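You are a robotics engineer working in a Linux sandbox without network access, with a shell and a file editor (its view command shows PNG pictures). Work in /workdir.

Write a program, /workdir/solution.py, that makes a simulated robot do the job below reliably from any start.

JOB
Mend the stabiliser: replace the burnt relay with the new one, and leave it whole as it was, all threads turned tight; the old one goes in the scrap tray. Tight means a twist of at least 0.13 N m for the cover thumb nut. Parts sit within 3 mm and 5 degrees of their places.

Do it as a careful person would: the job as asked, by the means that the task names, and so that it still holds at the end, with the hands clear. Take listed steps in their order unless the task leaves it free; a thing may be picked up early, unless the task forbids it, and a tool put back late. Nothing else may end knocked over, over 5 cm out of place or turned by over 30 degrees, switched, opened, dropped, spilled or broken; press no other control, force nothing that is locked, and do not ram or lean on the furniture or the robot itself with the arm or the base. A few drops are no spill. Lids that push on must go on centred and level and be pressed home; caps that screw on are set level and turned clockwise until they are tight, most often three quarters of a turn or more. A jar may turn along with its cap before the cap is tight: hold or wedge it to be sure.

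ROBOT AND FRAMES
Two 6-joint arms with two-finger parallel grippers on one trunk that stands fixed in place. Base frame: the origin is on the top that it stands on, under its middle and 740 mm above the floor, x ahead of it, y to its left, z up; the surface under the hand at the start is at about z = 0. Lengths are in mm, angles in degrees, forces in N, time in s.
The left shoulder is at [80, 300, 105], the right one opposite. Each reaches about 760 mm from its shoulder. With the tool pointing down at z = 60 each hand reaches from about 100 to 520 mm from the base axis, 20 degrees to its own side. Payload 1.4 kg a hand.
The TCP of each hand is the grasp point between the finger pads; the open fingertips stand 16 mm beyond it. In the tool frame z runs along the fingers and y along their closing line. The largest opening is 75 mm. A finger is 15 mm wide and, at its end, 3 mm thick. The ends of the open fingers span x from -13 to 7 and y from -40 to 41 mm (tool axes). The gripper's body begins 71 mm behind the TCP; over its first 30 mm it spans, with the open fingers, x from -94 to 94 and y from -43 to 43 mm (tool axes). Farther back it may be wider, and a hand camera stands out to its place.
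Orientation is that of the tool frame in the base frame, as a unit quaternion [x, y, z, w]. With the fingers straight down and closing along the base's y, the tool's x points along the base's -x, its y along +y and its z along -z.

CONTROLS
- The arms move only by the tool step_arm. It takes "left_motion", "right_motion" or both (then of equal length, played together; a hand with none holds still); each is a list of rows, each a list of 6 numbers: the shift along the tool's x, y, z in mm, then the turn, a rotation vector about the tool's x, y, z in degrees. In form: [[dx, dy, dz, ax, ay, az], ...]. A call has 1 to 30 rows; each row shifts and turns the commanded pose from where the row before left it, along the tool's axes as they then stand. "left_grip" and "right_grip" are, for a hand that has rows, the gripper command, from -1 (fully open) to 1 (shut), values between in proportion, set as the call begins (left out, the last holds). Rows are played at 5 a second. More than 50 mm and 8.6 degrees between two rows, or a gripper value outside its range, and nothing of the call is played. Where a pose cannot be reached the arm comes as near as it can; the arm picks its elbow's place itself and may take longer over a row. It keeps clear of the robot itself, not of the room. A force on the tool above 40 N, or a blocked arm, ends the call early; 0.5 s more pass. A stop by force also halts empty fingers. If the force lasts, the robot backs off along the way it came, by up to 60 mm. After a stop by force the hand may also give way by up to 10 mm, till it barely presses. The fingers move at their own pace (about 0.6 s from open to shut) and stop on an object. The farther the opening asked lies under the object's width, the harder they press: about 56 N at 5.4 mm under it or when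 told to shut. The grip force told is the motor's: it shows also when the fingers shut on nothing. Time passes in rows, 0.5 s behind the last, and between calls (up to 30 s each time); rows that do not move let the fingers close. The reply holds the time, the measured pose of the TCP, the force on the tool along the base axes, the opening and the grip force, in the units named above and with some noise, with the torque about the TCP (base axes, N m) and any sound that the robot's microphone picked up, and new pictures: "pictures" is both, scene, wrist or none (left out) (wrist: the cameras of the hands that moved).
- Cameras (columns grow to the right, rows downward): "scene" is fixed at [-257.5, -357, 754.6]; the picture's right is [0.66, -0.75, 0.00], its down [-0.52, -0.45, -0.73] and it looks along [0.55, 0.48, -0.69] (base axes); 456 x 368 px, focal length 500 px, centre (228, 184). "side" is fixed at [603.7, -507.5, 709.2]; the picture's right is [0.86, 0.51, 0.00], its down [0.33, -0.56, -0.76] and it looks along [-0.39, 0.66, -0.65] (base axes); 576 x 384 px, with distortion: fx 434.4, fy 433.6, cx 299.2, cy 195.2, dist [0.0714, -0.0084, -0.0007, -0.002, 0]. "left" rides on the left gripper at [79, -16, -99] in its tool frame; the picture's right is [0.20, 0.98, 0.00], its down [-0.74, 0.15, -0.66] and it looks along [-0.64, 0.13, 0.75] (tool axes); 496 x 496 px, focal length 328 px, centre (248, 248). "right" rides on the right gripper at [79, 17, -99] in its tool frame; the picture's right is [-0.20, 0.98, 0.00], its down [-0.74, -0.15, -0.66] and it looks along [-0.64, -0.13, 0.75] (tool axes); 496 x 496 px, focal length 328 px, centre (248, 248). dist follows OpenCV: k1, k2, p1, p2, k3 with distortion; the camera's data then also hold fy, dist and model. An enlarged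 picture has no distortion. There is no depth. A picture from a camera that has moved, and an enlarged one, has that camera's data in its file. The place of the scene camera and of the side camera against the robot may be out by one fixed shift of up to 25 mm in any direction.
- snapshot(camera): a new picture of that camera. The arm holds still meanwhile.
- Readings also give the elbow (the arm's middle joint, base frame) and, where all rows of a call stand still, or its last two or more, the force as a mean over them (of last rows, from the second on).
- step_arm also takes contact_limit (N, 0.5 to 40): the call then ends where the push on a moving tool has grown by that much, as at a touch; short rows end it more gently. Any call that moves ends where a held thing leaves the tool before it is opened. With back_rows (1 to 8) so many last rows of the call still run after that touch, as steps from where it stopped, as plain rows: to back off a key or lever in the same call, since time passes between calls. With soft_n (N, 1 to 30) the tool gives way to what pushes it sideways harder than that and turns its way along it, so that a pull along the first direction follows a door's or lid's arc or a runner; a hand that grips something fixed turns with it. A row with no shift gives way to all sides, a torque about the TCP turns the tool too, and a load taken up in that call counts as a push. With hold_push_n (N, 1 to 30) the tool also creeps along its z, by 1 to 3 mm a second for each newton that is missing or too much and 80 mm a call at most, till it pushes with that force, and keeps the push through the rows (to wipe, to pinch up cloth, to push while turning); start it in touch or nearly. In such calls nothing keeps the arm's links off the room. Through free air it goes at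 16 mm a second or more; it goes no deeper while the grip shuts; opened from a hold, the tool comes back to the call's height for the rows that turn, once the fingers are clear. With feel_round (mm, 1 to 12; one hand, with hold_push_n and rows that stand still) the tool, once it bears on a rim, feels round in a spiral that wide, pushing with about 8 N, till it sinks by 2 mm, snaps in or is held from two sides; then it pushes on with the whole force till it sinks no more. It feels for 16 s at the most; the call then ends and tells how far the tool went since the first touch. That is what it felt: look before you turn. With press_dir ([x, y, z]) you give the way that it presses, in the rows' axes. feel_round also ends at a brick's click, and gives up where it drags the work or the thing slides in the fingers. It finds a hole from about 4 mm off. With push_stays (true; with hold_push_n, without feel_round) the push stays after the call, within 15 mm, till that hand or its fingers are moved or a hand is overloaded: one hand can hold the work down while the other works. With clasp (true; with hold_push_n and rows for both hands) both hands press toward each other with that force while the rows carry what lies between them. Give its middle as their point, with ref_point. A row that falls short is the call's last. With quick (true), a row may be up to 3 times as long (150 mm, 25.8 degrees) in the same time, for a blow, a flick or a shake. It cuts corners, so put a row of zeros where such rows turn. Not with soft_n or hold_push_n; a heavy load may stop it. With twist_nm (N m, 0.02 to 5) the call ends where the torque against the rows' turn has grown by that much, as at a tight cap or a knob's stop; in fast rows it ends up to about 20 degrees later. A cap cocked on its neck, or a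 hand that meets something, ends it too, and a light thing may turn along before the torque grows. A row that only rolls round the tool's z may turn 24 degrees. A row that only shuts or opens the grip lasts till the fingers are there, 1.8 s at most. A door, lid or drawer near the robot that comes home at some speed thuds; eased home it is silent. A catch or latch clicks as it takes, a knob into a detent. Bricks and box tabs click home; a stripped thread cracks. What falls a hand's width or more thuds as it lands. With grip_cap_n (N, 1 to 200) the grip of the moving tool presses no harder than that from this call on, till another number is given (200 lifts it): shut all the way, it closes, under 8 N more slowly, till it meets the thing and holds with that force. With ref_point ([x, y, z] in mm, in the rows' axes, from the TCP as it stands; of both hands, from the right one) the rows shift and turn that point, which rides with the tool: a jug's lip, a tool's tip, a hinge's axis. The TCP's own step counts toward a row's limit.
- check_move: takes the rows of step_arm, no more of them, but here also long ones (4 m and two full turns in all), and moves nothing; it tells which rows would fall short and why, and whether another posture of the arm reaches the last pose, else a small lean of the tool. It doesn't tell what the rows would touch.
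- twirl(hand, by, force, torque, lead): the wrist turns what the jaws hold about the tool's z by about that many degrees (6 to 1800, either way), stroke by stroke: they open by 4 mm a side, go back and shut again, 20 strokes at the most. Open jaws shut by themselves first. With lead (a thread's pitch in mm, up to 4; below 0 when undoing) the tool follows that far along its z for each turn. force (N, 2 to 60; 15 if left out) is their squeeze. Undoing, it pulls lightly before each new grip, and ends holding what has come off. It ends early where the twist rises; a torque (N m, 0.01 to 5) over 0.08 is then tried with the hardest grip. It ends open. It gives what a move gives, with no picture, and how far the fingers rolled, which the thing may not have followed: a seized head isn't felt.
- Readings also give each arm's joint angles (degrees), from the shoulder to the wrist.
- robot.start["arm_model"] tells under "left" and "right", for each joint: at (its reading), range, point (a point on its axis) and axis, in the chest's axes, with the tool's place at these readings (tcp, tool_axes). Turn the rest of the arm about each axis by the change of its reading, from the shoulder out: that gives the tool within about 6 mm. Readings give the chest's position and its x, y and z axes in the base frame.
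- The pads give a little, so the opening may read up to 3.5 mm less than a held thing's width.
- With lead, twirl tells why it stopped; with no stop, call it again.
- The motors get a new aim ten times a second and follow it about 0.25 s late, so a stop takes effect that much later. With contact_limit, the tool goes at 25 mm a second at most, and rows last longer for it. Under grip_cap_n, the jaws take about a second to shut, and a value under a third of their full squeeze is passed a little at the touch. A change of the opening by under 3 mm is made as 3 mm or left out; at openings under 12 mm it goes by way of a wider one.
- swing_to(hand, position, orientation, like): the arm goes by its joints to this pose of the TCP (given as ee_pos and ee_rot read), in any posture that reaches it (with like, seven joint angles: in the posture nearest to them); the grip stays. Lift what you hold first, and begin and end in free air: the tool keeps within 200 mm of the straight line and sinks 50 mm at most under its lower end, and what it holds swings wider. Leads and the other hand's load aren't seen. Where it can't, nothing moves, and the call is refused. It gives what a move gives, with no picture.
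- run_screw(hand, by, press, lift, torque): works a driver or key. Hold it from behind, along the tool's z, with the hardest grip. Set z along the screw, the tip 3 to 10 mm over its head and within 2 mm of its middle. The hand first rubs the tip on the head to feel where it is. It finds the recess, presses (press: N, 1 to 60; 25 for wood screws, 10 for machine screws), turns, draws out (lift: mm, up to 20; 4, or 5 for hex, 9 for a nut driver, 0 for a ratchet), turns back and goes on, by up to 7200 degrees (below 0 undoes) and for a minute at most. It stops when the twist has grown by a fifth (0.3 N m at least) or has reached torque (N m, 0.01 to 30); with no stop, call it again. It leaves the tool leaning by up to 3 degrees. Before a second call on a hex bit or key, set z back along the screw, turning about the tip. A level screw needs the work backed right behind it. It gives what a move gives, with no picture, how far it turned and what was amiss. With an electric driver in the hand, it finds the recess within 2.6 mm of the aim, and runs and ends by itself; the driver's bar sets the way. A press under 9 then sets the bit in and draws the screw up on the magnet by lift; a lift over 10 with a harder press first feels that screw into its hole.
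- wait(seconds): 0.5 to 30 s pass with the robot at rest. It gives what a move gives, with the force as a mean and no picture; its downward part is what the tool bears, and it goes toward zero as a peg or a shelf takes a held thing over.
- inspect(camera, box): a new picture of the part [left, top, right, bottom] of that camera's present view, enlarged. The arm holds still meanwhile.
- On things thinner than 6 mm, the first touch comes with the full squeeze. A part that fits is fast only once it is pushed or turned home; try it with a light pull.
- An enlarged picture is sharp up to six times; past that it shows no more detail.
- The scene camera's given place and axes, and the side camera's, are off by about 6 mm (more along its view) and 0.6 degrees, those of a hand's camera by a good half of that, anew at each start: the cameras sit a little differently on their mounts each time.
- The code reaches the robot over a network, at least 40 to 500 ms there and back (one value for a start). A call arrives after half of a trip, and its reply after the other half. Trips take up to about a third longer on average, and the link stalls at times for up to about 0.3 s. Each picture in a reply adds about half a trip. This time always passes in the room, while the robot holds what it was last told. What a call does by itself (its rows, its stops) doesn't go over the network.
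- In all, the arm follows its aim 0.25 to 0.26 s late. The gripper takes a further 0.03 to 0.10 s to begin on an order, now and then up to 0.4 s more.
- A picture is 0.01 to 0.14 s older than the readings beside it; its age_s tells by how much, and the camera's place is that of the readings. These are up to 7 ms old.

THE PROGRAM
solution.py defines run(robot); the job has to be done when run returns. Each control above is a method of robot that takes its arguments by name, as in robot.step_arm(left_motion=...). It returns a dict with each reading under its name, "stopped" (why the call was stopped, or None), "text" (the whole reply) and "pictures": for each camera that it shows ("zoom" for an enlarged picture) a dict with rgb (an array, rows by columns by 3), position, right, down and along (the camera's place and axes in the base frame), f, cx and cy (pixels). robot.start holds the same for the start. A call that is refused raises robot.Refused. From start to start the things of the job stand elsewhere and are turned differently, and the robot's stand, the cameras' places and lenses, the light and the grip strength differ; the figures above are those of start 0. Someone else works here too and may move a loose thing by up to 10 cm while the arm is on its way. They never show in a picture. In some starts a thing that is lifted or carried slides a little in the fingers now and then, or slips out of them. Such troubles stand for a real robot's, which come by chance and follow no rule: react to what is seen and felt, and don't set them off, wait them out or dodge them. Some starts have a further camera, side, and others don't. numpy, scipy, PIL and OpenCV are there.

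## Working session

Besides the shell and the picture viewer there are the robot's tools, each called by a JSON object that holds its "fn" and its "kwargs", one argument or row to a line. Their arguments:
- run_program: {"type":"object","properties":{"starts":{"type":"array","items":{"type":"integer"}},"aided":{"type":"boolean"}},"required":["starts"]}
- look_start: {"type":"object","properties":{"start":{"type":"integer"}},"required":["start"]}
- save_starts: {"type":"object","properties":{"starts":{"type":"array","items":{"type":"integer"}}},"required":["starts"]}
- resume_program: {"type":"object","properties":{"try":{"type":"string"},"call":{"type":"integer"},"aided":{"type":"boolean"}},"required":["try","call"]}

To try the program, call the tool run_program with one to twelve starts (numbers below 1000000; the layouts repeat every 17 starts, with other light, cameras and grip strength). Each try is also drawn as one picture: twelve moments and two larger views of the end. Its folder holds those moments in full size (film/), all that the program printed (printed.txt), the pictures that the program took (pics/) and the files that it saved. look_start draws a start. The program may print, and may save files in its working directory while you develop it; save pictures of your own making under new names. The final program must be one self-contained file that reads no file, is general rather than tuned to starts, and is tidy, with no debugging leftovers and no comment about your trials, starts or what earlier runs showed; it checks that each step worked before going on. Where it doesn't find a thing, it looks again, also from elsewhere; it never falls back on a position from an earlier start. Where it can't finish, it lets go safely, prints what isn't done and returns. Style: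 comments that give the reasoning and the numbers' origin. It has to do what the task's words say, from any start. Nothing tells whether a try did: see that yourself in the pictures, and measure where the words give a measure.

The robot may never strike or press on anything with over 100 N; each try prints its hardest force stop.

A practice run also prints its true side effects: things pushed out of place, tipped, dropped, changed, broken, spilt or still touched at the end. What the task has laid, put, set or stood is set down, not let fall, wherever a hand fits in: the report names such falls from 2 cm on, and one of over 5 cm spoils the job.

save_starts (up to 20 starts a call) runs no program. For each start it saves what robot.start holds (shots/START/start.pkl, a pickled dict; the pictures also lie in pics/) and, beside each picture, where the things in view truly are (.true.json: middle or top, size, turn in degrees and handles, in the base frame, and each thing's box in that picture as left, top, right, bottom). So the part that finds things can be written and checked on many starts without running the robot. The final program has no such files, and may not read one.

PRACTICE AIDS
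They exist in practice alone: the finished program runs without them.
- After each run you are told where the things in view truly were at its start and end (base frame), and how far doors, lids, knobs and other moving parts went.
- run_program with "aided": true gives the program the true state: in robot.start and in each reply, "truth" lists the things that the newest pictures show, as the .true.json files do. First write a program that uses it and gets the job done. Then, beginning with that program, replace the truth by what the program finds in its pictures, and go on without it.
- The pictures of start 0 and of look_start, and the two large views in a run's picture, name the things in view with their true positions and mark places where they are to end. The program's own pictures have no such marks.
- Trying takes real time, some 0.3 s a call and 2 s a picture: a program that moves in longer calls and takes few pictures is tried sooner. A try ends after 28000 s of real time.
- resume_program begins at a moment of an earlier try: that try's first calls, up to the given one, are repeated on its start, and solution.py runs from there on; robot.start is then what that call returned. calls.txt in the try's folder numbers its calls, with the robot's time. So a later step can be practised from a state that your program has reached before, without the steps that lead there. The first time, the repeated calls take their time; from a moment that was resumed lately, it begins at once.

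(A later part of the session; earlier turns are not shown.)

```bash
cd /workdir && cat src/f_arm.py
```

```text
# -------------------------------------------------------------------- arms

rng = np.random.default_rng(0)


class Arm(Chain):
    """One arm. self.T is where its fingers truly are: the reading, corrected for the joints' zero
    errors, which calibrate() finds from pictures, and for their sag."""

    def __init__(self, robot, side, room, start):
        super().__init__(start, side)
        self.robot, self.side, self.room = robot, side, room
        room.arms.append(self)
        self.mirror = 1 if side == "left" else -1
        self.set_errors(np.zeros(11))
        self.held, self.grasp, self.load = None, None, np.zeros((0, 4))
        self.aim = None
        self.note(start)
        self.whole = start["pictures"][side]
        self.mount = self.given_mount = inv(self.read) @ View(self.whole).T
        shoulder, elbow, knuckle = self.points[1:4]
        # The forearm sets out from 60 mm above the elbow; the motor of joint 5 juts out in front.
        knee = elbow + 60 * turn(-76.2 * self.axes[2]) @ unit(knuckle - elbow)
        motor = self.wrist + 55 * unit(np.cross(self.wrist - knuckle, self.axes[3]))
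        self.bulk = ((1, beads(shoulder + 0.3 * (elbow - shoulder), elbow, 38, 44, 5)),
                     (2, beads(knee, knuckle, 42, 38, 6)), (3, beads(self.wrist, motor, 40, 38, 2)))

    # -- kinematics

    def sag(self, q):
        """The gears yield to the hand's weight: degrees for each 100 mm of its lever on a joint."""
        links = np.stack(self.links(q), -3)
        hand = carry(links[..., 5:, :, :] @ self.tool, (-44, 0, -110))
        points, axes = (np.einsum("...jab,jb->...ja", links[..., :3, :3], v) for v in (self.points, self.axes))
        return np.cross(axes, hand - points - place(links))[..., 2] * [0, -0.18, 0, -0.44, -0.77, 0] / 100

    def set_errors(self, errors):
        """Six zero errors, then a shift and a tilt of the whole arm. The readings have been made to
        agree with the fingers' place in the start posture, and with their pitch under its sag."""
        self.errors, self.zero = errors, errors[:6]
        home = self.forward(self.home + self.zero + self.sag(self.home))
        self.stand = pose(place(self.tool)) @ screw(np.r_[errors[6:], 0] - [0, 0, 0, 0, 0.83, 0]) @ pose(-place(home))

    def true_pose(self, q):
        return self.stand @ self.forward(q + self.zero + self.sag(q))

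    def solve(self, T):
        """The joint readings that put the fingers at T, and how many degrees the joints have left
        there: below 0 where T is out of reach."""
        q, short = self.backward(inv(self.stand) @ T)
        q = q - self.zero - self.sag(q - self.zero)
        return q, np.where(short > 0, -short, self.slack(q))

    def nearest(self, T):
        """Like solve, but where joint 4 would pass its stop the hand leans outward instead."""
        for _ in range(6):
            q = self.solve(T)[0]
            lean = np.maximum(q[..., 3] - (self.high[3] - 1.5), 0)
            if lean.max() < 0.05:
                break
            T = pose(place(T), turn(-0.75 * lean[..., None] * bearing(self.signs[0] * q[..., 0] + 90)) @ T[..., :3, :3])
        return np.clip(q, self.low + 1, self.high - 1)

    def facing(self, p, tilt=0.0, roll=0.0):
        """The pose at p with the fingers tipped away from this arm's base."""
        return tool_pose(p, heading(p - self.base), tilt, roll)

    # -- clearance

    def hand(self, opening):
        fingers = [finger_points(FINGER_BALLS, finger, opening, self.mirror) for finger in (-1, 1)]
        return np.vstack(fingers + [HAND_BALLS * [1, self.mirror, 1, 1]])

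    def balls(self, q, opening=None):
        links = [self.stand @ link for link in self.links(q + self.zero + self.sag(q))]
        hand = self.hand(self.opening if opening is None else opening)
        return [carry_balls(links[j], balls) for j, balls in self.bulk] + [
            carry_balls(links[5] @ self.tool, balls) for balls in (hand, self.load)]

    def gap(self, q, opening=None, skip=()):
        """How near the arm and its load come to the things, to the other arm and to the arm itself.
        The links' shapes are known only roughly, so they count as 12 mm nearer."""
        upper, fore, wrist, hand, load = self.balls(q, opening)
        front = np.concatenate([hand, load], -2)
        links = np.minimum(self.room.gap(np.concatenate([fore, wrist], -2), skip),
                           self.room.gap(upper, (*skip, self.side)))
        gap = np.minimum(np.minimum(self.room.gap(front, skip), ball_gap(front, upper)), links - 12)
        for other in self.room.arms:
            if other is not self and "arms" not in skip:
                mine = np.concatenate([upper, fore, wrist, front], -2)
                gap = np.minimum(gap, ball_gap(mine, np.vstack(other.balls(other.q))) - 10)
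        return gap

    def cost(self, T, opening, skip=()):
        """What speaks against working at the poses T and coming down to them from 40 mm above:
        infinite where that can't be done, else the larger the nearer to end stops and things."""
        q, slack = self.solve(T)
        cost, ok = np.full(slack.shape, np.inf), slack > 6
        if ok.any():
            gap = self.gap(q[ok], opening, (*skip, "arms"))
            cost[ok] = np.where(gap > 1.0, 6 / slack[ok] + 2 / np.maximum(gap, 1.0), np.inf)
        ok = np.isfinite(cost)
        if ok.any():
            above = shift(z=40) @ T[ok]
            q = self.nearest(above)
            fine = norm(place(self.true_pose(q)) - place(above), axis=-1) < 3
            cost[ok] += np.where(fine & (self.gap(q, opening, (*skip, "arms")) > 1.0), 0, np.inf)
        return cost

    def route(self, goal, margin=14.0):
        """Postures that lead to the goal. If the direct way isn't free, the hand first draws up
        and in and comes down at the end, by the least that gives the margin."""
        ends = np.array([self.q, goal])
        spare = np.minimum(self.gap(ends) - 1.5, margin)

        def free(a, b, first, last):
            # Beside an obstacle the margin starts at what is there and grows with the distance.
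            n = int(np.clip(abs(b - a).max() / 2.5, 4, 50))
            way = np.linspace(a, b, n + 1)
            run = np.cumsum(norm(np.diff(place(self.forward(way)), axis=0, prepend=place(self.forward(way[:1]))), axis=-1), 0)
            need = np.minimum(np.minimum(first + 0.15 * run, last + 0.15 * (run[-1] - run)), margin)
            return (self.gap(way) >= need).all(0)

        if free(*ends, *spare):
            return ends[1:]
        for size in (0.4, 1.0, 1.0, 2.0):
            vias = []
            for q, at_end in zip(ends, spare):
                T = self.true_pose(q)
                yaw = self.signs[0] * q[0]
                step = vector(*rng.uniform([-110, -40, -10], [40, 40, 170], (60, 3)).T) * size
                via = self.nearest(shift(*(step @ turn(yaw * EZ).T).T) @ T)
                via[:, 0] = np.clip(via[:, 0] + rng.normal(0, 12 * size, 60) * (np.arange(60) % 2), self.low[0], self.high[0])
                if size > 1:
                    via[::2, 3:] += (ends[:, 3:].mean(0) - q[3:]) * rng.uniform(0, 2, (30, 3))
                via = via[(self.gap(via) > margin) & (self.slack(via) > 0)]
                vias.append(via[free(np.broadcast_to(q, via.shape), via, at_end, margin)] if len(via) else via)
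            ways = [np.array([self.q, a, b, goal]) for a in vias[0] for b in vias[1]]
            ways.sort(key=lambda way: norm(np.diff(way, axis=0) * [1, 1, 1, 0.6, 0.6, 0.3], axis=1).sum())
            for way in ways[:10] + ways[10::max(1, len(ways) // 25)]:
                if free(way[1], way[2], margin, margin):
                    return way[1:]
        raise Stuck(f"the {self.side} arm found no free way")

    # -- readings

    def note(self, reply):
        key = self.side + "_"
        self.reply = reply
        self.read = pose(reply[key + "ee_pos"], Rotation.from_quat(reply[key + "ee_rot"]).as_matrix())
        self.q = np.array(reply[key + "joint angles"])[self.joints]
        self.force, self.torque = np.array(reply[key + "force"]), np.array(reply[key + "wrist_torque"])
        self.opening, self.squeeze = reply[key + "opening"], reply[key + "grasp_force"]
        return reply

    def error(self):
        return self.true_pose(self.q) @ inv(self.forward(self.q))

    @property
    def T(self):
        return self.error() @ self.read

    # -- pictures

    def view_of(self, picture):
        view = View(picture)
        view.q, view.read = self.q, view.T @ inv(self.given_mount)
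        view.tool = self.error() @ view.read
        view.T = view.tool @ self.mount
        hulls = [finger_points(hull, finger, self.opening, self.mirror) for finger in (-1, 1) for hull in FINGER_HULLS]
        for hull in hulls + [corners(*RAIL_BOX)]:
            view.hide(carry(view.tool, hull))
        return view

    def look(self, at=None, radius=30.0):
        """A picture from the hand's camera; with at, an enlarged one of the ball around it."""
        if at is None:
            return self.view_of(self.robot.snapshot(camera=self.side)["pictures"][self.side])
        box = zoom_box(self.whole, carry(inv(self.T @ self.mount), at), radius)
        return self.view_of(self.robot.inspect(camera=self.side, box=box)["pictures"]["zoom"])

    def viewpoints(self, target, distance, elevation=(35, 85), azimuth=(-180, 180), aim=(0, -0.35), skip=()):
        """Free postures with the target in plain sight, nearest first. aim is where it shows, in
        focal lengths from the picture's middle: the fingers fill much of the lower half."""
        far, up, around, roll = rng.uniform(*np.array([distance, elevation, azimuth, (-180, 180)]).T, (6000, 4)).T
        ray = unit([*aim, 1])
        straighten = pose(R=turn(unit(np.cross(ray, EZ)) * between(ray, EZ)))
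        cameras = tool_pose(target, around + 180, 90 - up, roll) @ shift(z=-far) @ straighten
        q, slack = self.solve(cameras @ inv(self.mount))
        order = np.argsort(norm((q - self.q) * [1, 1, 1, 1, 1, 0.6], axis=1))
        order = order[slack[order] > 3][:400]
        q, sight = q[order], np.linspace(target, place(cameras[order]), 25, axis=1)[:, 2:]
        sight = np.concatenate([sight, np.full(sight.shape[:-1] + (1,), 2.0)], -1)
        good = (self.gap(q) > 20) & (self.room.gap(sight, (*skip, "table")) > 0)
        for other in self.room.arms:
            if other is not self and "arms" not in skip:
                good &= ball_gap(sight, np.vstack(other.balls(other.q)[:4])) > 0
        return q[good]

    def find_mount(self):
        """The camera sits up to 10 mm off its given place; the fingers' outlines tell how far."""
        view = self.look()
        view.hidden[:] = 0
        fit = fit_edges([view], lambda eye: finger_shape(self.opening, self.mirror), view.tool,
                        [4, 4, 4, 0.35, 0.35, 0.35])
        if fit.quality > 0.7:
            self.mount = inv(fit.T) @ view.T
        return fit

    # -- motion

    def play(self, rows, grip=None, **options):
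        options[self.side + "_motion"] = np.round(rows, 3).tolist()
        if grip is not None:
            options[self.side + "_grip"] = float(np.clip(1 - grip / 37.5, -1, 1))
        return self.note(self.robot.step_arm(**options))["stopped"]

    def rest(self, rows=2, grip=None, **options):
        return self.play(np.zeros((rows, 6)), grip, **options)

    def follow(self, postures, blind=False, **options):
        """Plays the rows that lead through these joint readings; tells why it stopped, if it did.
        The first row starts from the reading, and so makes up for what the hand lags. That would
        wind up a force against a fixed thing; so, blind, it starts from the first posture."""
        poses = self.forward(np.asarray(postures))
        if not blind:
            poses = np.concatenate([self.read[None], poses])
        rows = unscrew(inv(poses[:-1]) @ poses[1:])
        # A row may shift by 50 mm and turn by 8.6 degrees; a longer one is played in parts.
        parts = 1 + (norm(rows.reshape(-1, 2, 3), axis=2) // [49, 8.5]).max(1).astype(int)
        rows = np.repeat(rows / parts[:, None], parts, 0)
        for i in range(0, len(rows), 30):
            stopped = self.play(rows[i:i + 30], **options)
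            if stopped:
                return stopped
        return None

    def straight(self, T, mm=20.0, degrees=6.0):
        """Joint readings along the straight way to T."""
        start = self.T
        way, twist = place(T) - place(start), rotvec(inv(start) @ T)
        n = int(np.ceil(max(norm(way) / mm, norm(twist) / degrees, 1e-3)))
        k = np.arange(1, n + 1)[:, None] / n
        return self.nearest(pose(place(start) + k * way, start[:3, :3] @ turn(k * twist)))

    def move(self, T, tol=1.5, tries=4, mm=20.0, degrees=6.0, **options):
        """Goes straight to T. The joints' friction leaves the hand a few mm short, so the rest is
        sent again until the readings are within tol (mm, and half as many degrees)."""
        for _ in range(tries):
            postures = self.straight(T, mm, degrees)
            stopped = self.follow(postures, **options)
            if stopped:
                return stopped
            miss = unscrew(inv(self.read) @ self.forward(postures[-1]))
            if norm(miss[:3]) < tol and norm(miss[3:]) < max(tol / 2, 0.6):
                break
        return None

    def lean(self, way, twist=(0, 0, 0)):
        """Puts the commanded pose further on (base axes) while the hand is held up by something.
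        The hand then bears on it like a spring of about 0.5 N/mm and 0.07 N m a degree."""
        self.aim = self.read if self.aim is None else self.aim
        row = (np.array([way, twist], float) @ self.aim[:3, :3]).ravel() / 2
        self.aim = self.aim @ screw(row) @ screw(row)
        stopped = self.play([row, row, np.zeros(6), np.zeros(6)])
        if stopped:
            self.aim = None
        return stopped

    def relax(self):
        """Takes the commanded pose back to where the hand is."""
        if self.aim is not None:
            rest = unscrew(inv(self.aim) @ self.read)
            n = 1 + int(max(norm(rest[:3]) / 12, norm(rest[3:]) / 3))
            way = self.aim @ screw(np.linspace(0, 1, n + 1)[:, None] * rest)
            self.aim = None
            self.play(unscrew(inv(way[:-1]) @ way[1:]))

    def go(self, goal, pace=1.0):
        """Goes to the joint readings goal through free air."""
        postures = [self.q]
        for q in self.route(goal):
            way = self.forward(np.linspace(postures[-1], q, 20))
            run = norm(unscrew(inv(way[:-1]) @ way[1:]).reshape(-1, 2, 3), axis=2).sum(0)
            n = int(np.ceil(max(run[0] / 32, run[1] / 6.5, abs(q - postures[-1]).max() / 6, 1) / pace))
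            postures += list(np.linspace(postures[-1], q, n + 1)[1:])
        stopped = self.follow(postures[1:])
        if stopped:
            raise Stuck(f"the {self.side} arm was stopped on its way: {stopped}")


def zoom_box(picture, Xc, radius):
    """The box around a ball at Xc (camera axes), kept inside the picture and under 6 times."""
    h, w = picture["rgb"].shape[:2]
    half = np.clip(picture["f"] * radius / max(Xc[2], 1), min(h, w) / 12, min(h, w) / 2)
    u, v = Xc[:2] / max(Xc[2], 1) * picture["f"] + [picture["cx"], picture["cy"]]
    u, v = np.clip(u, half, w - half), np.clip(v, half, h - half)
    return [int(u - half), int(v - half), int(u + half), int(v + half)]


def seen_from(view, T, mm, degrees, own=(0, 0, 0, 0, 0, 0)):
    """The uncertainty of a thing's pose T: that of the camera that shows it, and its own, which is
    given along and about the base's axes."""
    A, B = np.eye(6), np.kron(np.eye(2), T[:3, :3].T)
    A[:3, 3:] = np.cross(carry(inv(T), place(view.T)), np.eye(3)).T * np.pi / 180
    return A @ np.diag(np.repeat([mm, degrees], 3) ** 2.0) @ A.T + B @ np.diag(np.square(own, dtype=float)) @ B.T


def calibrate(sights, guess):
    """Finds the arms' errors and the stabiliser's pose on the table from sights of it: (arm, view,
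    fit). Returns that pose and, for each sight, how many standard deviations it is off."""
    arms = list(dict.fromkeys(arm for arm, _, _ in sights))
    # Play in the gears leaves about 0.4 mm and 0.12 degrees that no fixed error explains.
    weights = np.array([inv(np.linalg.cholesky(fit.cov + seen_from(view, fit.T, 0.4, 0.12))) for _, view, fit in sights])
    seen = np.array([inv(fit.T) @ view.T @ inv(view.read @ arm.mount) @ arm.forward(view.q) for arm, view, fit in sights])
    owner, q = np.array([arms.index(arm) for arm, _, _ in sights]), np.array([view.q for _, view, _ in sights])

    def located(x):
        return guess @ screw(np.r_[x[0], x[1], 0, 0, 0, x[2]])

    def misses(x):
        tools = np.zeros(seen.shape)
        for k, arm in enumerate(arms):
            arm.set_errors(x[3 + 11 * k:14 + 11 * k])
            tools[owner == k] = arm.true_pose(q[owner == k])
        return np.einsum("nab,nb->na", weights, unscrew(seen @ inv(tools) @ located(x)))

    # The errors' usual sizes: half a degree at the big joints, 1 to 3 degrees at the wrist.
    spread = np.r_[30, 30, 10, np.tile([0.5, 0.5, 0.5, 2, 1.5, 2.5, 1.2, 1.2, 1.2, 0.25, 0.4], len(arms))]
    x = least_squares(lambda x: np.r_[misses(x).ravel(), x / spread],
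                      np.r_[0, 0, 0, np.concatenate([arm.errors for arm in arms])], loss="soft_l1", f_scale=2).x
    return located(x), np.sqrt((misses(x) ** 2).mean(1))
```

```bash
cd /workdir && cat src/g_hands.py src/k_relay.py src/z_dbg.py
```

```text
# ---------------------------------------------------------------- handling

class Lost(Stuck):
    """A thing isn't where it was thought to be."""

    def __init__(self, name, why):
        super().__init__(f"the {name} {why}")
        self.name = name


def lying(x, y, yaw, face=0.0):
    """A relay on the table with its top towards the heading yaw. With face 0, its key points to
    the left of that."""
    return shift(x, y, 17.5) @ spin(z=np.asarray(yaw) - 90) @ spin(x=-90) @ spin(z=face) @ shift(z=-RELAY_MIDDLE)


def middle(name, T):
    return carry(T, np.mean(BOXES[name][0], 0))


# Grasps are poses of the tool in the thing's own axes. A relay is taken by either pair of faces,
# from its top or at any slant. The TCP stays 5 mm short of its axis, which keeps the fingertips
# off the table when it lies.
RELAY_GRASPS = tool_pose(29 * EZ, *grid(range(0, 360, 90), range(-90, 91, 10))) @ shift(z=-5)
# For each thing: the jaws' reading when they hold it, their opening beside it, and their squeeze.
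GRIPS = {"cover": (13.8, 38, 200), "first nut": (20.4, 34, 40), "second nut": (20.4, 34, 40),
         "new relay": (34.3, 50, 200), "burnt relay": (34.3, 50, 200)}


class Hands:
    """Both arms in their room: looking at things, picking them up and setting them down."""

    def __init__(self, robot):
        self.robot, self.room = robot, Room()
        self.arms = [Arm(robot, side, self.room, robot.start) for side in ("left", "right")]
        for arm in self.arms:
            self.room.put(arm.side, pose(arm.base), [((-38, -38, 0), (45, 38, 135)), ((-36, -100, 0), (36, 100, 3))])
        # The robot's mast stands on the origin and leans back.
        self.room.put("foot", np.eye(4), [((-47, -47, 0), (47, 47, 50)), ((-34, -34, 0), (34, 34, 120))])
        self.room.put("mast", shift(z=90) @ spin(y=-23), [((-24, -24, 0), (24, 24, 600))])

    def other(self, arm):
        return self.arms[arm is self.arms[0]]

    def park(self, arm):
        goal = arm.solve(arm.facing(arm.base + [180, arm.mirror * 60, 230], 22))[0]
        if abs(goal - arm.q).max() > 5:
            arm.go(goal)

    def shape(self, name, T):
        return self.room.unhidden(SHAPES[name], T, (name, "chassis") if name == "cover" else (name,))

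    def see(self, arm, name, T, own, camera=(1.0, 0.25)):
        """Fits the thing, expected at T, in an enlarged picture from this hand."""
        size = norm(np.subtract(*BOXES[name][0])) / 2
        view = arm.look(middle(name, T), 1.3 * size + 3 * max(own[:3]))
        return fit_edges([view], self.shape(name, T), T, seen_from(view, T, *camera, own))

    def confirm(self, arm, name, mm=2.5, degrees=2.0):
        """Corrects the place of a thing that rests on a level top."""
        fit = self.see(arm, name, self.room[name], [mm, mm, 0.3, 0.3, 0.3, degrees])
        if fit.quality < 0.5:
            raise Lost(name, "doesn't show in its place")
        self.room.put(name, fit.T)
        return fit.T

    def hold(self, arm, name, T):
        arm.held, arm.grasp = name, inv(T) @ arm.T
        arm.load = carry_balls(inv(arm.grasp), balls_of(BOXES[name], 25 if name == "cover" else 8))
        self.room.take(name)

    def shut(self, arm, name):
        width, _, squeeze = GRIPS[name]
        arm.rest(3, grip=0, grip_cap_n=squeeze)
        return abs(arm.opening - width) < 3

    def let_go(self, arm):
        name = arm.held
        self.room.put(name, arm.T @ inv(arm.grasp))
        arm.held, arm.load = None, np.zeros((0, 4))
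        arm.rest(3, grip=GRIPS[name][1])

    def check_hold(self, arm):
        """Finds how the thing sits in the fingers now. The pads fix its middle and its faces, but
        it can slide and turn between them."""
        name = arm.held
        view = arm.look(middle(name, arm.T @ inv(arm.grasp)), 1.5 * norm(np.subtract(*BOXES[name][0])) / 2)
        T = view.tool @ inv(arm.grasp)
        A = np.kron(np.eye(2), arm.grasp[:3, :3])
        A[:3, 3:] = np.cross(place(arm.grasp), A[:3, :3].T).T * np.pi / 180
        fit = fit_edges([view], SHAPES[name], T, A @ np.diag(np.square([2, 0.6, 2, 0.7, 3, 0.7])) @ A.T)
        if fit.quality > 0.45:
            self.hold(arm, name, arm.T @ inv(view.tool) @ fit.T)
        return fit

    def pick(self, arm, name, grasp):
        """Comes down on the thing, looks at it from there and shuts the jaws on it."""
        self.park(self.other(arm))
        arm.rest(1, grip=GRIPS[name][1])
        arm.go(arm.nearest(shift(z=40) @ self.room[name] @ grasp))
        arm.rest(1)
        T = self.confirm(arm, name)
        arm.move(shift(z=30) @ T @ grasp, tries=1)
        if arm.move(T @ grasp, tol=1.0, contact_limit=10):
            say(arm,'STOP');print(unscrew(inv(T@grasp)@arm.T))
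            raise Lost(name, "was in the fingers' way")
        T = self.confirm(arm, name, 1.0, 1.0)
        if not self.shut(arm, name):
            raise Lost(name, f"isn't between the jaws, which read {arm.opening:.0f} mm")
        self.hold(arm, name, T)

    def lift(self, arm, by=40.0):
        arm.move(shift(z=by) @ arm.T, tol=3, tries=2, mm=10)

    def set_down(self, arm, goal):
        """Lowers what the hand holds to the pose goal until it touches, and lets go."""
        name = arm.held
        arm.go(arm.nearest(shift(z=40) @ goal @ arm.grasp), 0.7)
        self.check_hold(arm)
        arm.move(shift(z=10) @ goal @ arm.grasp)
        arm.move(shift(z=-8) @ goal @ arm.grasp, tries=1, mm=2, contact_limit=6 if name == "cover" else 4)
        self.let_go(arm)
        self.room.put(name, goal)
        self.lift(arm)

    def spots(self, name, step, clear=25.0):
        """Places on the table, as x and y, that have room for the thing however it is turned."""
        x, y = grid(np.arange(80, 450, step), np.arange(-560, 561, step))
        radius = norm(np.abs(BOXES[name]).max((0, 1))[:3 if "relay" in name else 2]) * (0.7 if "relay" in name else 1)
        balls = np.c_[x, y, np.full(len(x), 10), np.full(len(x), radius)][:, None]
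        free = self.room.gap(balls, (name, "table")) > clear
        return x[free], y[free]

    def plan_relay(self, start, seat):
        """The cheapest chain of (arm, grasp, goal) that takes the new relay from start to seat.
        On the way it can be laid down anywhere, turned as needed, or stood in the holder."""
        x, y = self.spots("new relay", 70)
        k, yaw = grid(range(len(x)), range(0, 360, 20))
        k = k.astype(int)
        turned = shift(x[k], y[k]) @ spin(z=yaw) @ shift(-place(start)[0], -place(start)[1]) @ start
        lies = abs(start[2, 2]) < 0.3
        stands = self.room["holder"] @ shift(z=24) @ spin(z=np.arange(0, 360, 15))
        places = np.concatenate([start[None], seat[None], stands, turned[:len(turned) * lies]])
        cost = np.full((len(places), 2, len(RELAY_GRASPS)), np.inf)
        tools = places[:, None] @ RELAY_GRASPS
        usable = (abs(tools[..., 2, 1]) < 0.3) & (tools[..., 2, 2] < -0.3)
        for i, arm in enumerate(self.arms):
            cost[:, i][usable] = arm.cost(tools[usable], 50, ("new relay",))
        cost[1] += (between(RELAY_GRASPS[:, :3, 2], -EZ) / 50) ** 2
        cost[2:2 + len(stands)] += self.holder_cost
        cost = cost.reshape(len(places), -1) + 1
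        # Dijkstra's way would do as well; three rounds are enough for three transfers.
        total, came = np.r_[0, np.full(len(places) - 1, np.inf)], {}
        for _ in range(3):
            taken = total[:, None] + cost
            through = taken.min(0) + cost
            for p in np.flatnonzero(through.min(1) < total):
                g = through[p].argmin()
                came[p] = (taken[:, g].argmin(), g)
            total = np.minimum(total, through.min(1))
        if not np.isfinite(total[1]):
            raise Stuck("no hand can bring the new relay to the socket")
        chain, p = [], 1
        while p:
            before, g = came[p]
            chain.insert(0, (self.arms[g // len(RELAY_GRASPS)], RELAY_GRASPS[g % len(RELAY_GRASPS)], places[p]))
            p = before
        return chain, total[1]

class RelayWork(Hands):
    holder_cost = 100

    def tray_poses(self, grasp):
        """Poses of the burnt relay in which its lowest corner touches the tray's floor, and how
        far its middle would sink from each when let go."""
        x, y, yaw, slant = grid((-12, 0, 12), (-18, 0, 18), range(0, 360, 15), range(-90, 91, 15))
        T = self.room["tray"] @ shift(x, y) @ spin(z=yaw) @ pose(R=turn(slant[:, None] * grasp[:3, 1])) @ shift(z=-RELAY_MIDDLE)
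        low = carry(T, np.vstack([corners(*box) for box in RELAY_BOXES]))[..., 2].min(-1)
        T = shift(z=4 - low) @ T
        T = T[self.room.gap(carry_balls(T, balls_of(RELAY_BOXES, 8) * [1, 1, 1, 0.8]) + [0, 0, 5, 0], ("burnt relay",)) > 3]
        return T, carry(T, RELAY_MIDDLE * EZ)[:, 2] - 21.5

    def scrap_pose(self, arm, grasp):
        T, fall = self.tray_poses(grasp)
        cost = arm.cost(T @ grasp, 50, ("burnt relay",)) + fall / 8
        return T[cost.argmin()], cost.min()

    def hold_down_pose(self, arm, others):
        """Where the shut fingers can press on the transformer, as near to the socket as the
        balls of the other arm allow."""
        x, y, yaw, tilt, roll = rng.uniform([2, 0, -35, 15, -100], [14, 50, 35, 60, 100], (4000, 5)).T
        tip = carry(self.room["chassis"], vector(x, y, CORE_BOX[1][2] + 7))
        T = tool_pose(tip, heading(tip - arm.base) + yaw, tilt, roll) @ shift(z=-16)
        cost = arm.cost(T, 0) + y / 20 + (tilt / 50) ** 2
        order = np.argsort(cost)[:np.isfinite(cost).sum()]
        for part in np.array_split(order, 10):
            free = ball_gap(np.concatenate(arm.balls(arm.solve(T[part])[0], 0)[:4], -2), others) > 22
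            if free.any():
                return T[part[free][0]], cost[part[free][0]]
        return None, np.inf

    def plan_pull(self):
        seat, plans = self.room["burnt relay"], []
        for arm in self.arms:
            slant = between(RELAY_GRASPS[:, :3, 2], -EZ)
            cost = arm.cost(seat @ RELAY_GRASPS, 50, ("burnt relay",)) + (slant / 35) ** 2
            cost += np.where(arm.solve(shift(z=70) @ seat @ RELAY_GRASPS)[1] > 0, 0, np.inf)
            for g in np.argsort(cost)[:5]:
                if np.isfinite(cost[g]):
                    grasp = RELAY_GRASPS[g]
                    swept = np.concatenate(arm.balls(arm.solve(shift(z=[0, 35, 70]) @ seat @ grasp)[0], 50)[:4], -2)
                    press, more = self.hold_down_pose(self.other(arm), swept.reshape(-1, 4))
                    plans.append((cost[g] + more + min(self.scrap_pose(arm, grasp)[1], 5), arm, grasp, press))
        cost, *plan = min(plans, key=lambda plan: plan[0], default=(np.inf,))
        if not np.isfinite(cost):
            raise Stuck("no hand reaches the burnt relay")
        return plan

    def press(self, arm, force, rows=12):
        """Leans down until the reading shows that force."""
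        for _ in range(rows):
            if arm.force[2] > force - 1:
                break
            if arm.lean(-EZ * np.clip(1.8 * (force - arm.force[2]), 3, 12)):
                raise Stuck("pressing was stopped")

    def pull_burnt(self):
        """The socket holds the relay harder than the stabiliser weighs, so one hand holds that down."""
        arm, grasp, press = self.plan_pull()
        helper = self.other(arm)
        self.pick(arm, "burnt relay", grasp)
        helper.rest(1, grip=0)
        helper.go(helper.nearest(shift(z=20) @ press))
        helper.move(press)
        self.press(helper, 15)
        start = arm.T
        for n in range(30):
            pull = -arm.force[2]
            self.press(helper, np.clip(pull + 3, 15, 32))
            # A twist on the plug jams its pins, so the hand turns the way the twist pushes it; at
            # the most that the arm may pull, it rocks the plug instead.
            rock = 3 * bearing(90 * n + 45) * (pull > 32)
            arm.lean(EZ * np.clip(1.5 * (35 - pull), 0, 9 if pull < 12 else 5), np.clip(6 * arm.torque, -2, 2) + rock)
            print('pull',arm.force,arm.torque*10,helper.force)
            if arm.T[2, 3] > start[2, 3] + 14 and arm.force[2] > -10:
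                break
        else:
            raise Stuck("the burnt relay doesn't come out")
        arm.relax()
        helper.relax()
        self.lift(helper, 30)
        arm.move(shift(z=50) @ start, tries=1)
        self.park(helper)
        self.set_down(arm, self.scrap_pose(arm, arm.grasp)[0])
        self.park(arm)

import pickle,time
np.set_printoptions(precision=1,suppress=True,linewidth=170)
LOG=[]
def truth(r,name): return [t for t in r['truth'] if t['name']==name]
def say(a,tag=''):
    T=a.T;r=a.reply
    extra={k:v for k,v in r.items() if not(k in('text','t','truth','pictures','stopped') or k.startswith(('left_','right_','chest','left joints','right joints')))}
    print(tag,a.side[0],r['t'],T[:3,3],'F',a.force,'Tq',r[a.side+'_wrist_torque'],'op',a.opening,a.squeeze,(r['stopped'] or '')[:110],extra or '')
def keep(tag,v,**k):
    LOG.append(dict(tag=tag,rgb=np.uint8(np.clip(v.rgb+.5,0,255)),f=v.f,c=v.c,T=v.T,hidden=np.packbits(v.hidden),tool=getattr(v,'tool',None),q=getattr(v,'q',None),read=getattr(v,'read',None),**k));return v
def dump(): pickle.dump(LOG,open('log.pkl','wb'))
def alltruth(robot,cams=('scene','side','left','right')):
    seen={}
    for c in cams:
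        try: r=robot.snapshot(camera=c)
        except robot.Refused: continue
        seen.update({(t['name'],tuple(t['centre'])):t for t in r.get('truth',[]) if 'centre' in t})
    return list(seen.values())
def tell(a,*names):
    print('   truth',[(t['name'],t['centre'],t['yaw'],t['tilt']) for t in alltruth(a.robot,('scene',a.side)) if any(n in t['name'] for n in names)])
def save_state(job,tag):
    st=dict(start=job.start,things=job.room.things,arms=[{k:v for k,v in a.__dict__.items() if k in('errors','mount','load','held')} for a in job.arms],extra=getattr(job,'extra',None))
    pickle.dump(st,open(f'state_{tag}.pkl','wb'));print('STATE',tag,'t',job.arms[0].robot.wait(seconds=.5)['t'])
```

```bash
cd /workdir && cat x/j1.py x/j2.py x/e12.py x/e13.py off.py t26.py dev.py mont.py; ls runs; ls runs/022_start9; tail -5 runs/022_start9/calls.txt
```

```text
SHAPES={'relay':relay_shape,'burnt':burnt_shape,'cover':cover_shape,'chassis':chassis_shape,'holder':holder_shape,'tray':tray_shape,'nut0':nut_shape,'nut1':nut_shape}
KIND={'burnt':'relay','nut0':'nut','nut1':'nut'}
def lying(p,yaw,face=0):
    return pose(vector(p[...,0],p[...,1],17.5))@spin(z=yaw-90)@spin(x=-90)@spin(z=face)@shift(z=-14)
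class Job:
    def __init__(self,robot,start=None):
        self.robot,self.room=robot,Room();self.start=start=start or robot.start;room=self.room
        self.arms=self.L,self.R=[Arm(robot,s,room,start) for s in('left','right')]
        for a in self.arms:
            a.note(robot.start);a.held=None
            room.put(a.side,pose(a.base),[((-38,-38,0),(45,38,135)),((-36,-100,0),(36,100,3))])
        room.put('foot',np.eye(4),[((-47,-47,0),(47,47,50)),((-30,-30,0),(30,30,110))])
        room.put('mast',shift(z=90)@spin(y=-25),[((-20,-20,0),(20,20,600))])
    def at(self,n):return self.room.things[n][0]
    def put(self,n,T):self.room.put(n,T,BOXES[KIND.get(n,n)])
    def park(self,a):a.go(a.solve(a.facing(a.base+[180,a.mirror*60,230],22))[0])
    def whole(self,S):
        self.put('chassis',S);self.put('cover',S)
        for i in(0,1):self.put(f'nut{i}',S@pose(STUDS[i]+122*EZ))
    def setup(self):
        room=self.room
        for t in alltruth(self.robot):
            c,n=t['centre'],t['name'];T=shift(c[0],c[1])@spin(z=t['yaw']+90)
            if n=='leaflet':
                room.put(n,T@shift(-96)@spin(y=20),[((0,-210,0),(30,210,282))]);room.put('back',T@shift(96)@spin(y=-20),[((-30,-210,0),(0,210,282))])
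            elif n=='voltage stabiliser':self.whole(T);S=S0=T
            elif n=='relay holder':self.put('holder',T)
            elif n=='scrap tray':self.put('tray',T)
            elif n=='new relay':self.put('relay',lying(np.array(c),t['yaw']))
        for a in self.arms:
            a.move(a.facing(a.base+[200,a.mirror*60,150]),tries=1);a.find_mount();self.park(a)
        sights=[]
        for a in self.arms:
            seen=[]
            for k in range(7):
                Q=a.viewpoints(place(S)+110*EZ,(170,270),(30,88),skip=('cover','chassis'))
                if seen: Q=Q[np.argsort(-norm((Q[:,None]-np.array(seen))*[1,1,1,1,1,.6],axis=2).min(1))[len(Q)//8:]]
                a.go(Q[0]);a.rest(1);seen.append(a.q)
                v=a.look();f=fit_edges([v],closed_shape,S,seen_from(v,S,*((8,2.5) if k==0 else (4,1))))
                if f.quality>.6:sights.append((a,v,f));S,e=calibrate(sights,S)
            self.park(a)
        print('S',unscrew(inv(S0)@S),e,[a.errors for a in self.arms]);self.whole(S)
    def sight(self,a,n,own,radius=None,shape=None,T=None,cam=(1,.25)):
        T=self.at(n) if T is None else T
        v=a.look(carry(T,np.mean(BOXES[KIND.get(n,n)][0],0)),radius) if radius else a.look()
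        f=fit_edges([v],shape or SHAPES[n],T,seen_from(v,T,*cam,own));keep(n,v,fit=f.T,side=a.side)
        print('  see',n,round(f.quality,2),f.count,unscrew(inv(T)@f.T));return f
    def hold(self,a,n):
        a.held=(n,inv(a.T)@self.at(n));a.load=carry_balls(a.held[1],balls_of(self.room.things[n][1],25 if n=='cover' else 10));self.room.take(n)
    def let_go(self,a,opening):
        n,G=a.held;self.put(n,a.T@G);a.held=None;a.load=np.zeros((0,4));a.rest(3,grip=opening)
    def stroke(self,a,c,r0,r1,dz,step=8,**k):
        t=np.linspace(0,1,int(np.ceil(abs(r1-r0)/step))+1)
        Q=a.nearest(a.facing(c+vector(z=t*dz),0,r0+t*(r1-r0)))
        if not k.get('blind'):Q=Q[1:]
        return a.follow(Q,**k)
    def nut_arm(self,c):
        best=None
        for a in self.arms:
            rolls=np.arange(-120,121,4.);T=a.facing(c,0,rolls);q=a.nearest(T);lean=between(a.true_pose(q)[:,:3,2],-EZ)
            ok=(a.gap(q,32,('cover','chassis','nut0','nut1','arms'))>12)&(lean<3)&(abs(q[:,5])<115)&(norm(place(a.true_pose(q))-c,axis=1)<1)
            lab,n=ndimage.label(ok)
            for k in range(1,n+1):
                r=rolls[lab==k];sc=r[-1]-r[0]-.2*norm(c-a.base)
                if best is None or sc>best[0]:best=(sc,a,r[0],r[-1])
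        return best[1:]
    def undo(self,i,spot):
        n=f'nut{i}';c=place(self.at(n))+20*EZ;a,lo,hi=self.nut_arm(c);print(a.side,lo,hi)
        left=[k for k in(0,1) if place(self.at(f'nut{k}'))[2]>100]
        a.rest(1,grip=34);a.go(a.nearest(a.facing(c+28*EZ,6)))
        for z in(28,0):
            a.move(a.facing(c+z*EZ),tol=.8,tries=5)
            f=self.sight(a,'cover',[1,1,0,0,0,.5],shape=lambda e:cover_shape(e,left));c=carry(f.T,STUDS[i]+128*EZ)+14*EZ
        self.stroke(a,c,0,hi,0)
        for k in range(20):
            p0=a.T;a.rest(2,grip=0,grip_cap_n=40)
            if k<2:print('shift on closing',unscrew(inv(p0)@a.T),a.opening,a.squeeze)
            dz=(hi-lo)/360;self.stroke(a,c,hi,lo,dz,blind=True);c=c+dz*EZ
            if k>5:
                z0=a.T[2,3];a.play([[0,0,-5,0,0,0]]*2);dz=a.T[2,3]-z0
                if dz>3:break
                a.play([[0,0,5,0,0,0]]*2)
            a.rest(2,grip=34);self.stroke(a,c,lo,hi,0)
        print('strokes',k+1)
        self.put(n,a.T@shift(z=20)@spin(y=180));self.hold(a,n)
        a.move(shift(z=18)@a.T,tries=1)
        a.go(a.nearest(a.facing(spot+45*EZ)));a.move(a.facing(spot+30*EZ))
        a.move(a.facing(spot+12*EZ),tries=1,mm=2,contact_limit=4);say(a,'down')
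        self.let_go(a,34);a.move(a.facing(spot+55*EZ),tries=1);self.put(n,self.sight(a,n,[2,2,0,0,0,0],25,T=pose(spot)).T);tell(a,'nut')
        self.park(a)
    def cover_off(self,yaw=-48):
        a=self.R;G=tool_pose([0,0,146],90,30);S=self.at('cover')
        a.rest(1,grip=36);a.go(a.nearest(shift(z=40)@S@G))
        f=self.sight(a,'cover',[2,2,0,0,0,1]);self.put('cover',f.T)
        a.move(f.T@G,tol=1);a.rest(3,grip=0,grip_cap_n=200);say(a,'shut');T0=a.T;self.hold(a,'cover')
        for z in(10,20,40,100):a.move(shift(z=z)@T0,tries=2,mm=8)
        tell(a,'cover');self.sight(a,'cover',[2,2,2,2,2,2],T=a.T@a.held[1])
        T=pose(a.base+290*bearing(yaw))@spin(z=yaw-90)@shift(z=-45.6)
        a.go(a.nearest(shift(z=40)@T@G),.6);a.move(shift(z=15)@T@G)
        a.move(shift(z=-10)@T@G,tries=1,mm=3,contact_limit=6);say(a,'down')
        self.let_go(a,40);a.move(shift(z=40)@a.T,tries=1);self.put('cover',self.sight(a,'cover',[2,2,2,2,2,2]).T);tell(a,'cover');self.park(a)
def restore(robot,path):
    st=pickle.load(open(path,'rb'));j=Job(robot,st['start']);j.room.things=st['things'];j.extra=st['extra']
    for a,d in zip(j.arms,st['arms']):a.__dict__.update(d);a.set_errors(a.errors)
    return j
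def restore(robot,path,cls):
    st=pickle.load(open(path,'rb'));real=robot.start
    class P:
        start=st['start']
        def __getattr__(s,k):return getattr(robot,k)
    j=cls(P());ren={'relay':'new relay','burnt':'burnt relay','nut0':'first nut','nut1':'second nut'}
    for n,(T,B) in st['things'].items():
        n=ren.get(n,n)
        if n not in j.room:j.room.put(n,T,None if n in BOXES else B)
    for a,d in zip(j.arms,st['arms']):a.__dict__.update(d);a.set_errors(a.errors);a.note(real)
    j.__dict__.update(st.get('more',{}));return j
def save_state(job,tag):
    st=dict(start=job.robot.start,things=job.room.things,arms=[{k:v for k,v in a.__dict__.items() if k in('errors','mount','load','held','grasp')} for a in job.arms],more={k:v for k,v in job.__dict__.items() if k not in('robot','room','arms','fixed')})
    pickle.dump(st,open(f'state_{tag}.pkl','wb'));print('STATE',tag,'t',job.robot.wait(seconds=.5)['t'])
_fit=fit_edges
def fit_edges(views,shape,T,spread,search=True):
    f=_fit(views,shape,T,spread,search);import sys
    fr=sys._getframe(1);tag=fr.f_code.co_name+':'+str(fr.f_locals.get('name',''))
    for v in views:keep(tag,v,fit=f.T,guess=T,spread=spread,quality=f.quality)
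    print(f'  [{len(LOG)-1}]',tag,round(f.quality,2),f.count,unscrew(inv(T)@f.T));return f
def run(robot):
  try:
    j=restore(robot,'/workdir/runs/014_start9/state_open.pkl',RelayWork);S=j.room['chassis'];j.room.put('burnt relay',S@SEAT)
    j.pull_burnt();tell(j.arms[1],'relay','stabiliser');save_state(j,'scrap')
    while 1:
        ch,tot=j.plan_relay(j.room['new relay'],S@SEAT);a,g,P=ch[0];print([(a.side[0],int(round(between(g[:3,2],-EZ))),int(round(between((P@g)[:3,2],-EZ))),np.int32(place(P)).tolist()) for a,g,P in ch])
        j.pick(a,'new relay',g);j.lift(a)
        if len(ch)==1:break
        j.set_down(a,P);tell(a,'new relay')
    a.go(a.nearest(shift(z=32)@P@a.grasp),.7);j.check_hold(a);say(a);tell(a,'new relay');print(unscrew(inv(P)@a.T@inv(a.grasp)))
    save_state(j,'over')
  finally: dump()
def run(robot):
  try:
    j=restore(robot,'/workdir/runs/021_start9/state_over.pkl',RelayWork);S=j.room['chassis'];a,b=j.arms;P=S@SEAT
    a.move(shift(z=26)@P@a.grasp,tol=.8)
    sock=carry(S,SOCKET+72*EZ)
    for az in((-120,-60),(140,180)):
        Q=b.viewpoints(sock,(120,220),(10,35),az,skip=('chassis',));print(len(Q))
        if len(Q):
            b.go(Q[0]);b.rest(1);j.see(b,'chassis',S,[.5,.5,.3,.1,.1,.2]);keep('obs',b.look(sock+12*EZ,48),S=S,R=a.T@inv(a.grasp))
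    j.see(a,'chassis',S,[.5,.5,.3,.1,.1,.2]);keep('own',a.look(sock,45),S=S,R=a.T@inv(a.grasp))
    a.move(shift(z=18)@P@a.grasp,tol=.6,tries=6);print(unscrew(inv(P)@a.T@inv(a.grasp)));tell(a,'new relay')
    keep('obs',b.look(sock+12*EZ,48),S=S,R=a.T@inv(a.grasp))
    for k in range(16):
        a.lean(-EZ*(3 if k<7 else 7));print(unscrew(inv(P)@a.T@inv(a.grasp)),a.force,a.torque*10,a.reply.get('heard'))
        if k in(3,7):keep('obs',b.look(sock+12*EZ,48),S=S,R=a.T@inv(a.grasp))
        if a.force[2]>30:break
    tell(a,'new relay','stabiliser');keep('obs',b.look(sock+12*EZ,48),S=S,R=a.T@inv(a.grasp))
    a.relax();j.let_go(a);j.lift(a);tell(a,'new relay');keep('obs',b.look(sock+12*EZ,48),S=S,R=P)
    save_state(j,'in')
  finally: dump()
exec(open('/workdir/dev.py').read());exec(open('/workdir/src/z_dbg.py').read());_f=fit_edges;exec(open('/workdir/x/j2.py').read());fit_edges=_f
class Fake:
    def __init__(s,start):s.start=start
def offline(path,cls=None):
    st=pickle.load(open(path,'rb'));return restore(Fake(st['start']),path,cls or Hands)
exec(open('dev.py').read())
import json,time
class Fake:pass
def world(s):
    r=Fake();r.start=pickle.load(open(f'shots/{s}/start.pkl','rb'));j=Hands(r);room=j.room
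    for f in glob.glob(f'shots/{s}/pics/*.true.json'):
      for t in json.load(open(f))['things']:
        if 'centre' not in t:continue
        c,n=t['centre'],t['name'];T=shift(c[0],c[1])@spin(z=t['yaw']+90)
        if n=='leaflet':
            room.put(n,T@shift(-96)@spin(y=20),[((0,-210,0),(30,210,282))]);room.put('back',T@shift(96)@spin(y=-20),[((-30,-210,0),(0,210,282))])
        elif n=='voltage stabiliser':room.put('chassis',T)
        elif n=='relay holder':room.put('holder',T)
        elif n=='scrap tray':room.put('tray',T)
        elif n=='new relay':room.put('new relay',lying(c[0],c[1],t['yaw']))
    return j
if __name__=='__main__':
  for s in range(17):
    j=world(s);t0=time.time()
    if 'new relay' not in j.room or 'holder' not in j.room:print(s,'missing');continue
    for hc in(100,0):
        j.holder_cost=hc
        try:ch,tot=j.plan_relay(j.room['new relay'],j.room['chassis']@SEAT)
        except Stuck as e:print(s,e);continue
        print(s,hc,round(tot,1),round(time.time()-t0,1),[(a.side[0],int(round(between(g[:3,2],-EZ))),int(round(between((P@g)[:3,2],-EZ))),np.int32(place(P)).tolist()) for a,g,P in ch])
import glob,pickle,sys
from PIL import Image
from mont import mont
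exec(''.join(open(f).read() for f in sorted(glob.glob('/workdir/src/[a-y]_*.py'))))
np.set_printoptions(precision=2,suppress=True,linewidth=170)
def show(view,items,sc=1,gamma=.7):
    im=(255*(np.clip(view.rgb,0,255)/255.)**gamma).astype(np.uint8)
    im[(view.hidden>0)&(cv2.erode(view.hidden,np.ones((3,3)))==0)]=(255,0,255)
    if sc!=1: im=cv2.resize(im,None,fx=sc,fy=sc,interpolation=cv2.INTER_CUBIC)
    for shape,T in items:
        loc=inv(view.T)@T
        f=edge_profiles(view,loc,shape(inv(loc)[:3,3]),8)
        if f is None: continue
        off,tr=edge_offsets(f[0],f[1],1.5)
        for uv,o,t in zip(f[4],off,tr):
            col=(0,255,0) if t>0 and abs(o)<1.2 else (255,0,0)
            cv2.circle(im,tuple(int(x) for x in ((uv+.5)*sc-.5)*16),14,col,-1,cv2.LINE_AA,4)
    return Image.fromarray(im)
def load(r): return pickle.load(open(glob.glob(f'/workdir/runs/{r}*/log.pkl')[0],'rb'))
def keepmask(view,T,edges):
    X = carry(T, edges[:, :3]);uv = view.pixel(X)
    along = view.pixel(X + 0.01 * edges[:, 3:6] @ T[:3, :3].T) - uv
    return (X[:, 2] > 20) & view.shows(uv) & (np.linalg.norm(along, axis=1) * X[:, 2] > 0.002 * view.f)
def refine(groups,D,sig,gates=(3,3,2,2,1.5,1.5,1.2,1.2),verbose=True):
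    """groups: dicts(views=[(view,shape(eye,D))],T,cov,[T0]); D: dict of params; sig: dict of prior sigmas"""
    names=list(sig);D=dict(D);D0=dict(D);n=len(names)
    for g in groups: g.setdefault('T0',g['T'].copy())
    for gate in gates:
        S=np.diag([1/sig[k]**2 for k in names]);b=S@np.array([D0[k]-D[k] for k in names]);back=[];rs=[]
        for g in groups:
            Js,Ks,os,ws=[],[],[],[]
            for v,shape in g['views']:
                loc=inv(v.T)@g['T'];eye=inv(loc)[:3,3];E=shape(eye,D)
                f=edge_profiles(v,loc,E,int(max(10,3*gate)))
                if f is None: continue
                keep=keepmask(v,loc,E);off,tr=edge_offsets(f[0],f[1],gate);K=np.zeros((len(off),n))
                for i,k in enumerate(names):
                    for h in(.01,-.01):
                        E2=shape(eye,{**D,k:D[k]+h})
                        if E2.shape==E.shape:
                            d=((v.pixel(carry(loc,E2[keep,:3]))-f[4])*f[5]).sum(1)/h
                            if abs(d).max()<200:K[:,i]=d;break
                Js.append(f[2]);Ks.append(K);os.append(off);ws.append(f[3]*tr/(1+(off/(.5*gate))**2)**2)
            if not Js: back.append(None);continue
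            J,K,o,w=map(np.concatenate,(Js,Ks,os,ws));rs.append((w@o**2,w.sum()))
            P=np.linalg.inv(g['cov']);H=J.T@(w[:,None]*J)+P;C=J.T@(w[:,None]*K);r=J.T@(w*o)-P@unscrew(inv(g['T0'])@g['T'])
            Hi=np.linalg.inv(H);S+=K.T@(w[:,None]*K)-C.T@Hi@C;b+=K.T@(w*o)-C.T@Hi@r;back.append((Hi,C,r))
        d=np.linalg.solve(S,b)
        for k,x in zip(names,d):D[k]+=x
        for g,bk in zip(groups,back):
            if bk:g['T']=g['T']@screw(bk[0]@(bk[2]-bk[1]@d));g['post']=bk[0]
    rs=np.array(rs).sum(0);sd=np.sqrt(np.diag(np.linalg.inv(S)))
    if verbose:print('rms',round(np.sqrt(rs[0]/rs[1]),3),' '.join(f'{k}={D[k]:.2f}({s:.2f})' for k,s in zip(names,sd)))
    return D
def asview(l):
    v=View.__new__(View);v.rgb=l['rgb'].astype(np.float32);v.h,v.w=v.rgb.shape[:2];v.f=l['f'];v.c=l['c'];v.T=l['T'].copy();v.tool=l['tool']
    v.hidden=np.unpackbits(l['hidden'])[:v.h*v.w].reshape(v.h,v.w).copy();return v
def shows(r,idx=None,cols=4,sc=.9,out='v/a.png'):
    L=load(r);ims=[];lab=[]
    for i,l in enumerate(L):
        if idx is not None and i not in idx:continue
        n=l['tag'].split(':')[-1];sh=SHAPES.get(n)
        ims.append(show(asview(l),[(sh,l['fit'])] if sh and 'fit' in l else []));lab.append(f"{i} {l['tag']} {l.get('quality',0):.2f}")
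    mont(ims,out,cols,sc,lab)
import sys
from PIL import Image, ImageDraw
def mont(files,out,cols,scale=1,labels=None):
    ims=[Image.open(f).convert('RGB') if isinstance(f,str) else f for f in files]
    ims=[i.resize((int(i.width*scale),int(i.height*scale)),Image.LANCZOS) for i in ims]
    w=max(i.width for i in ims);h=max(i.height for i in ims)
    rows=(len(ims)+cols-1)//cols
    M=Image.new('RGB',(w*cols,h*rows))
    for k,i in enumerate(ims):
        d=ImageDraw.Draw(i); d.text((3,3),labels[k] if labels else (files[k][-28:] if isinstance(files[k],str) else str(k)),fill=(255,255,0))
        M.paste(i,(k%cols*w,k//cols*h))
    M.save(out)
if __name__=='__main__':
    mont(sys.argv[4:],sys.argv[1],int(sys.argv[2]),float(sys.argv[3]))
002_start13
003_start0
004_start0
005_start0
005_start3
005_start7
005_start9
006_start0
007_start0
008_start0
009_start0
010_start0
010_start13
010_start4
010_start5
010_start9
011_start9
012_start0
012_start13
012_start2
012_start3
012_start8
012_start9
013_start9
014_start9
015_start9
016_start9
017_start9
018_start9
019_start9
020_start9
021_start9
022_start9
calls.txt
film
film.png
log.pkl
pics
printed.txt
solution.py
state_in.pkl
394 718.1 s step_arm
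395 718.2 s snapshot
396 718.4 s snapshot
397 718.5 s inspect
398 719.7 s wait
```

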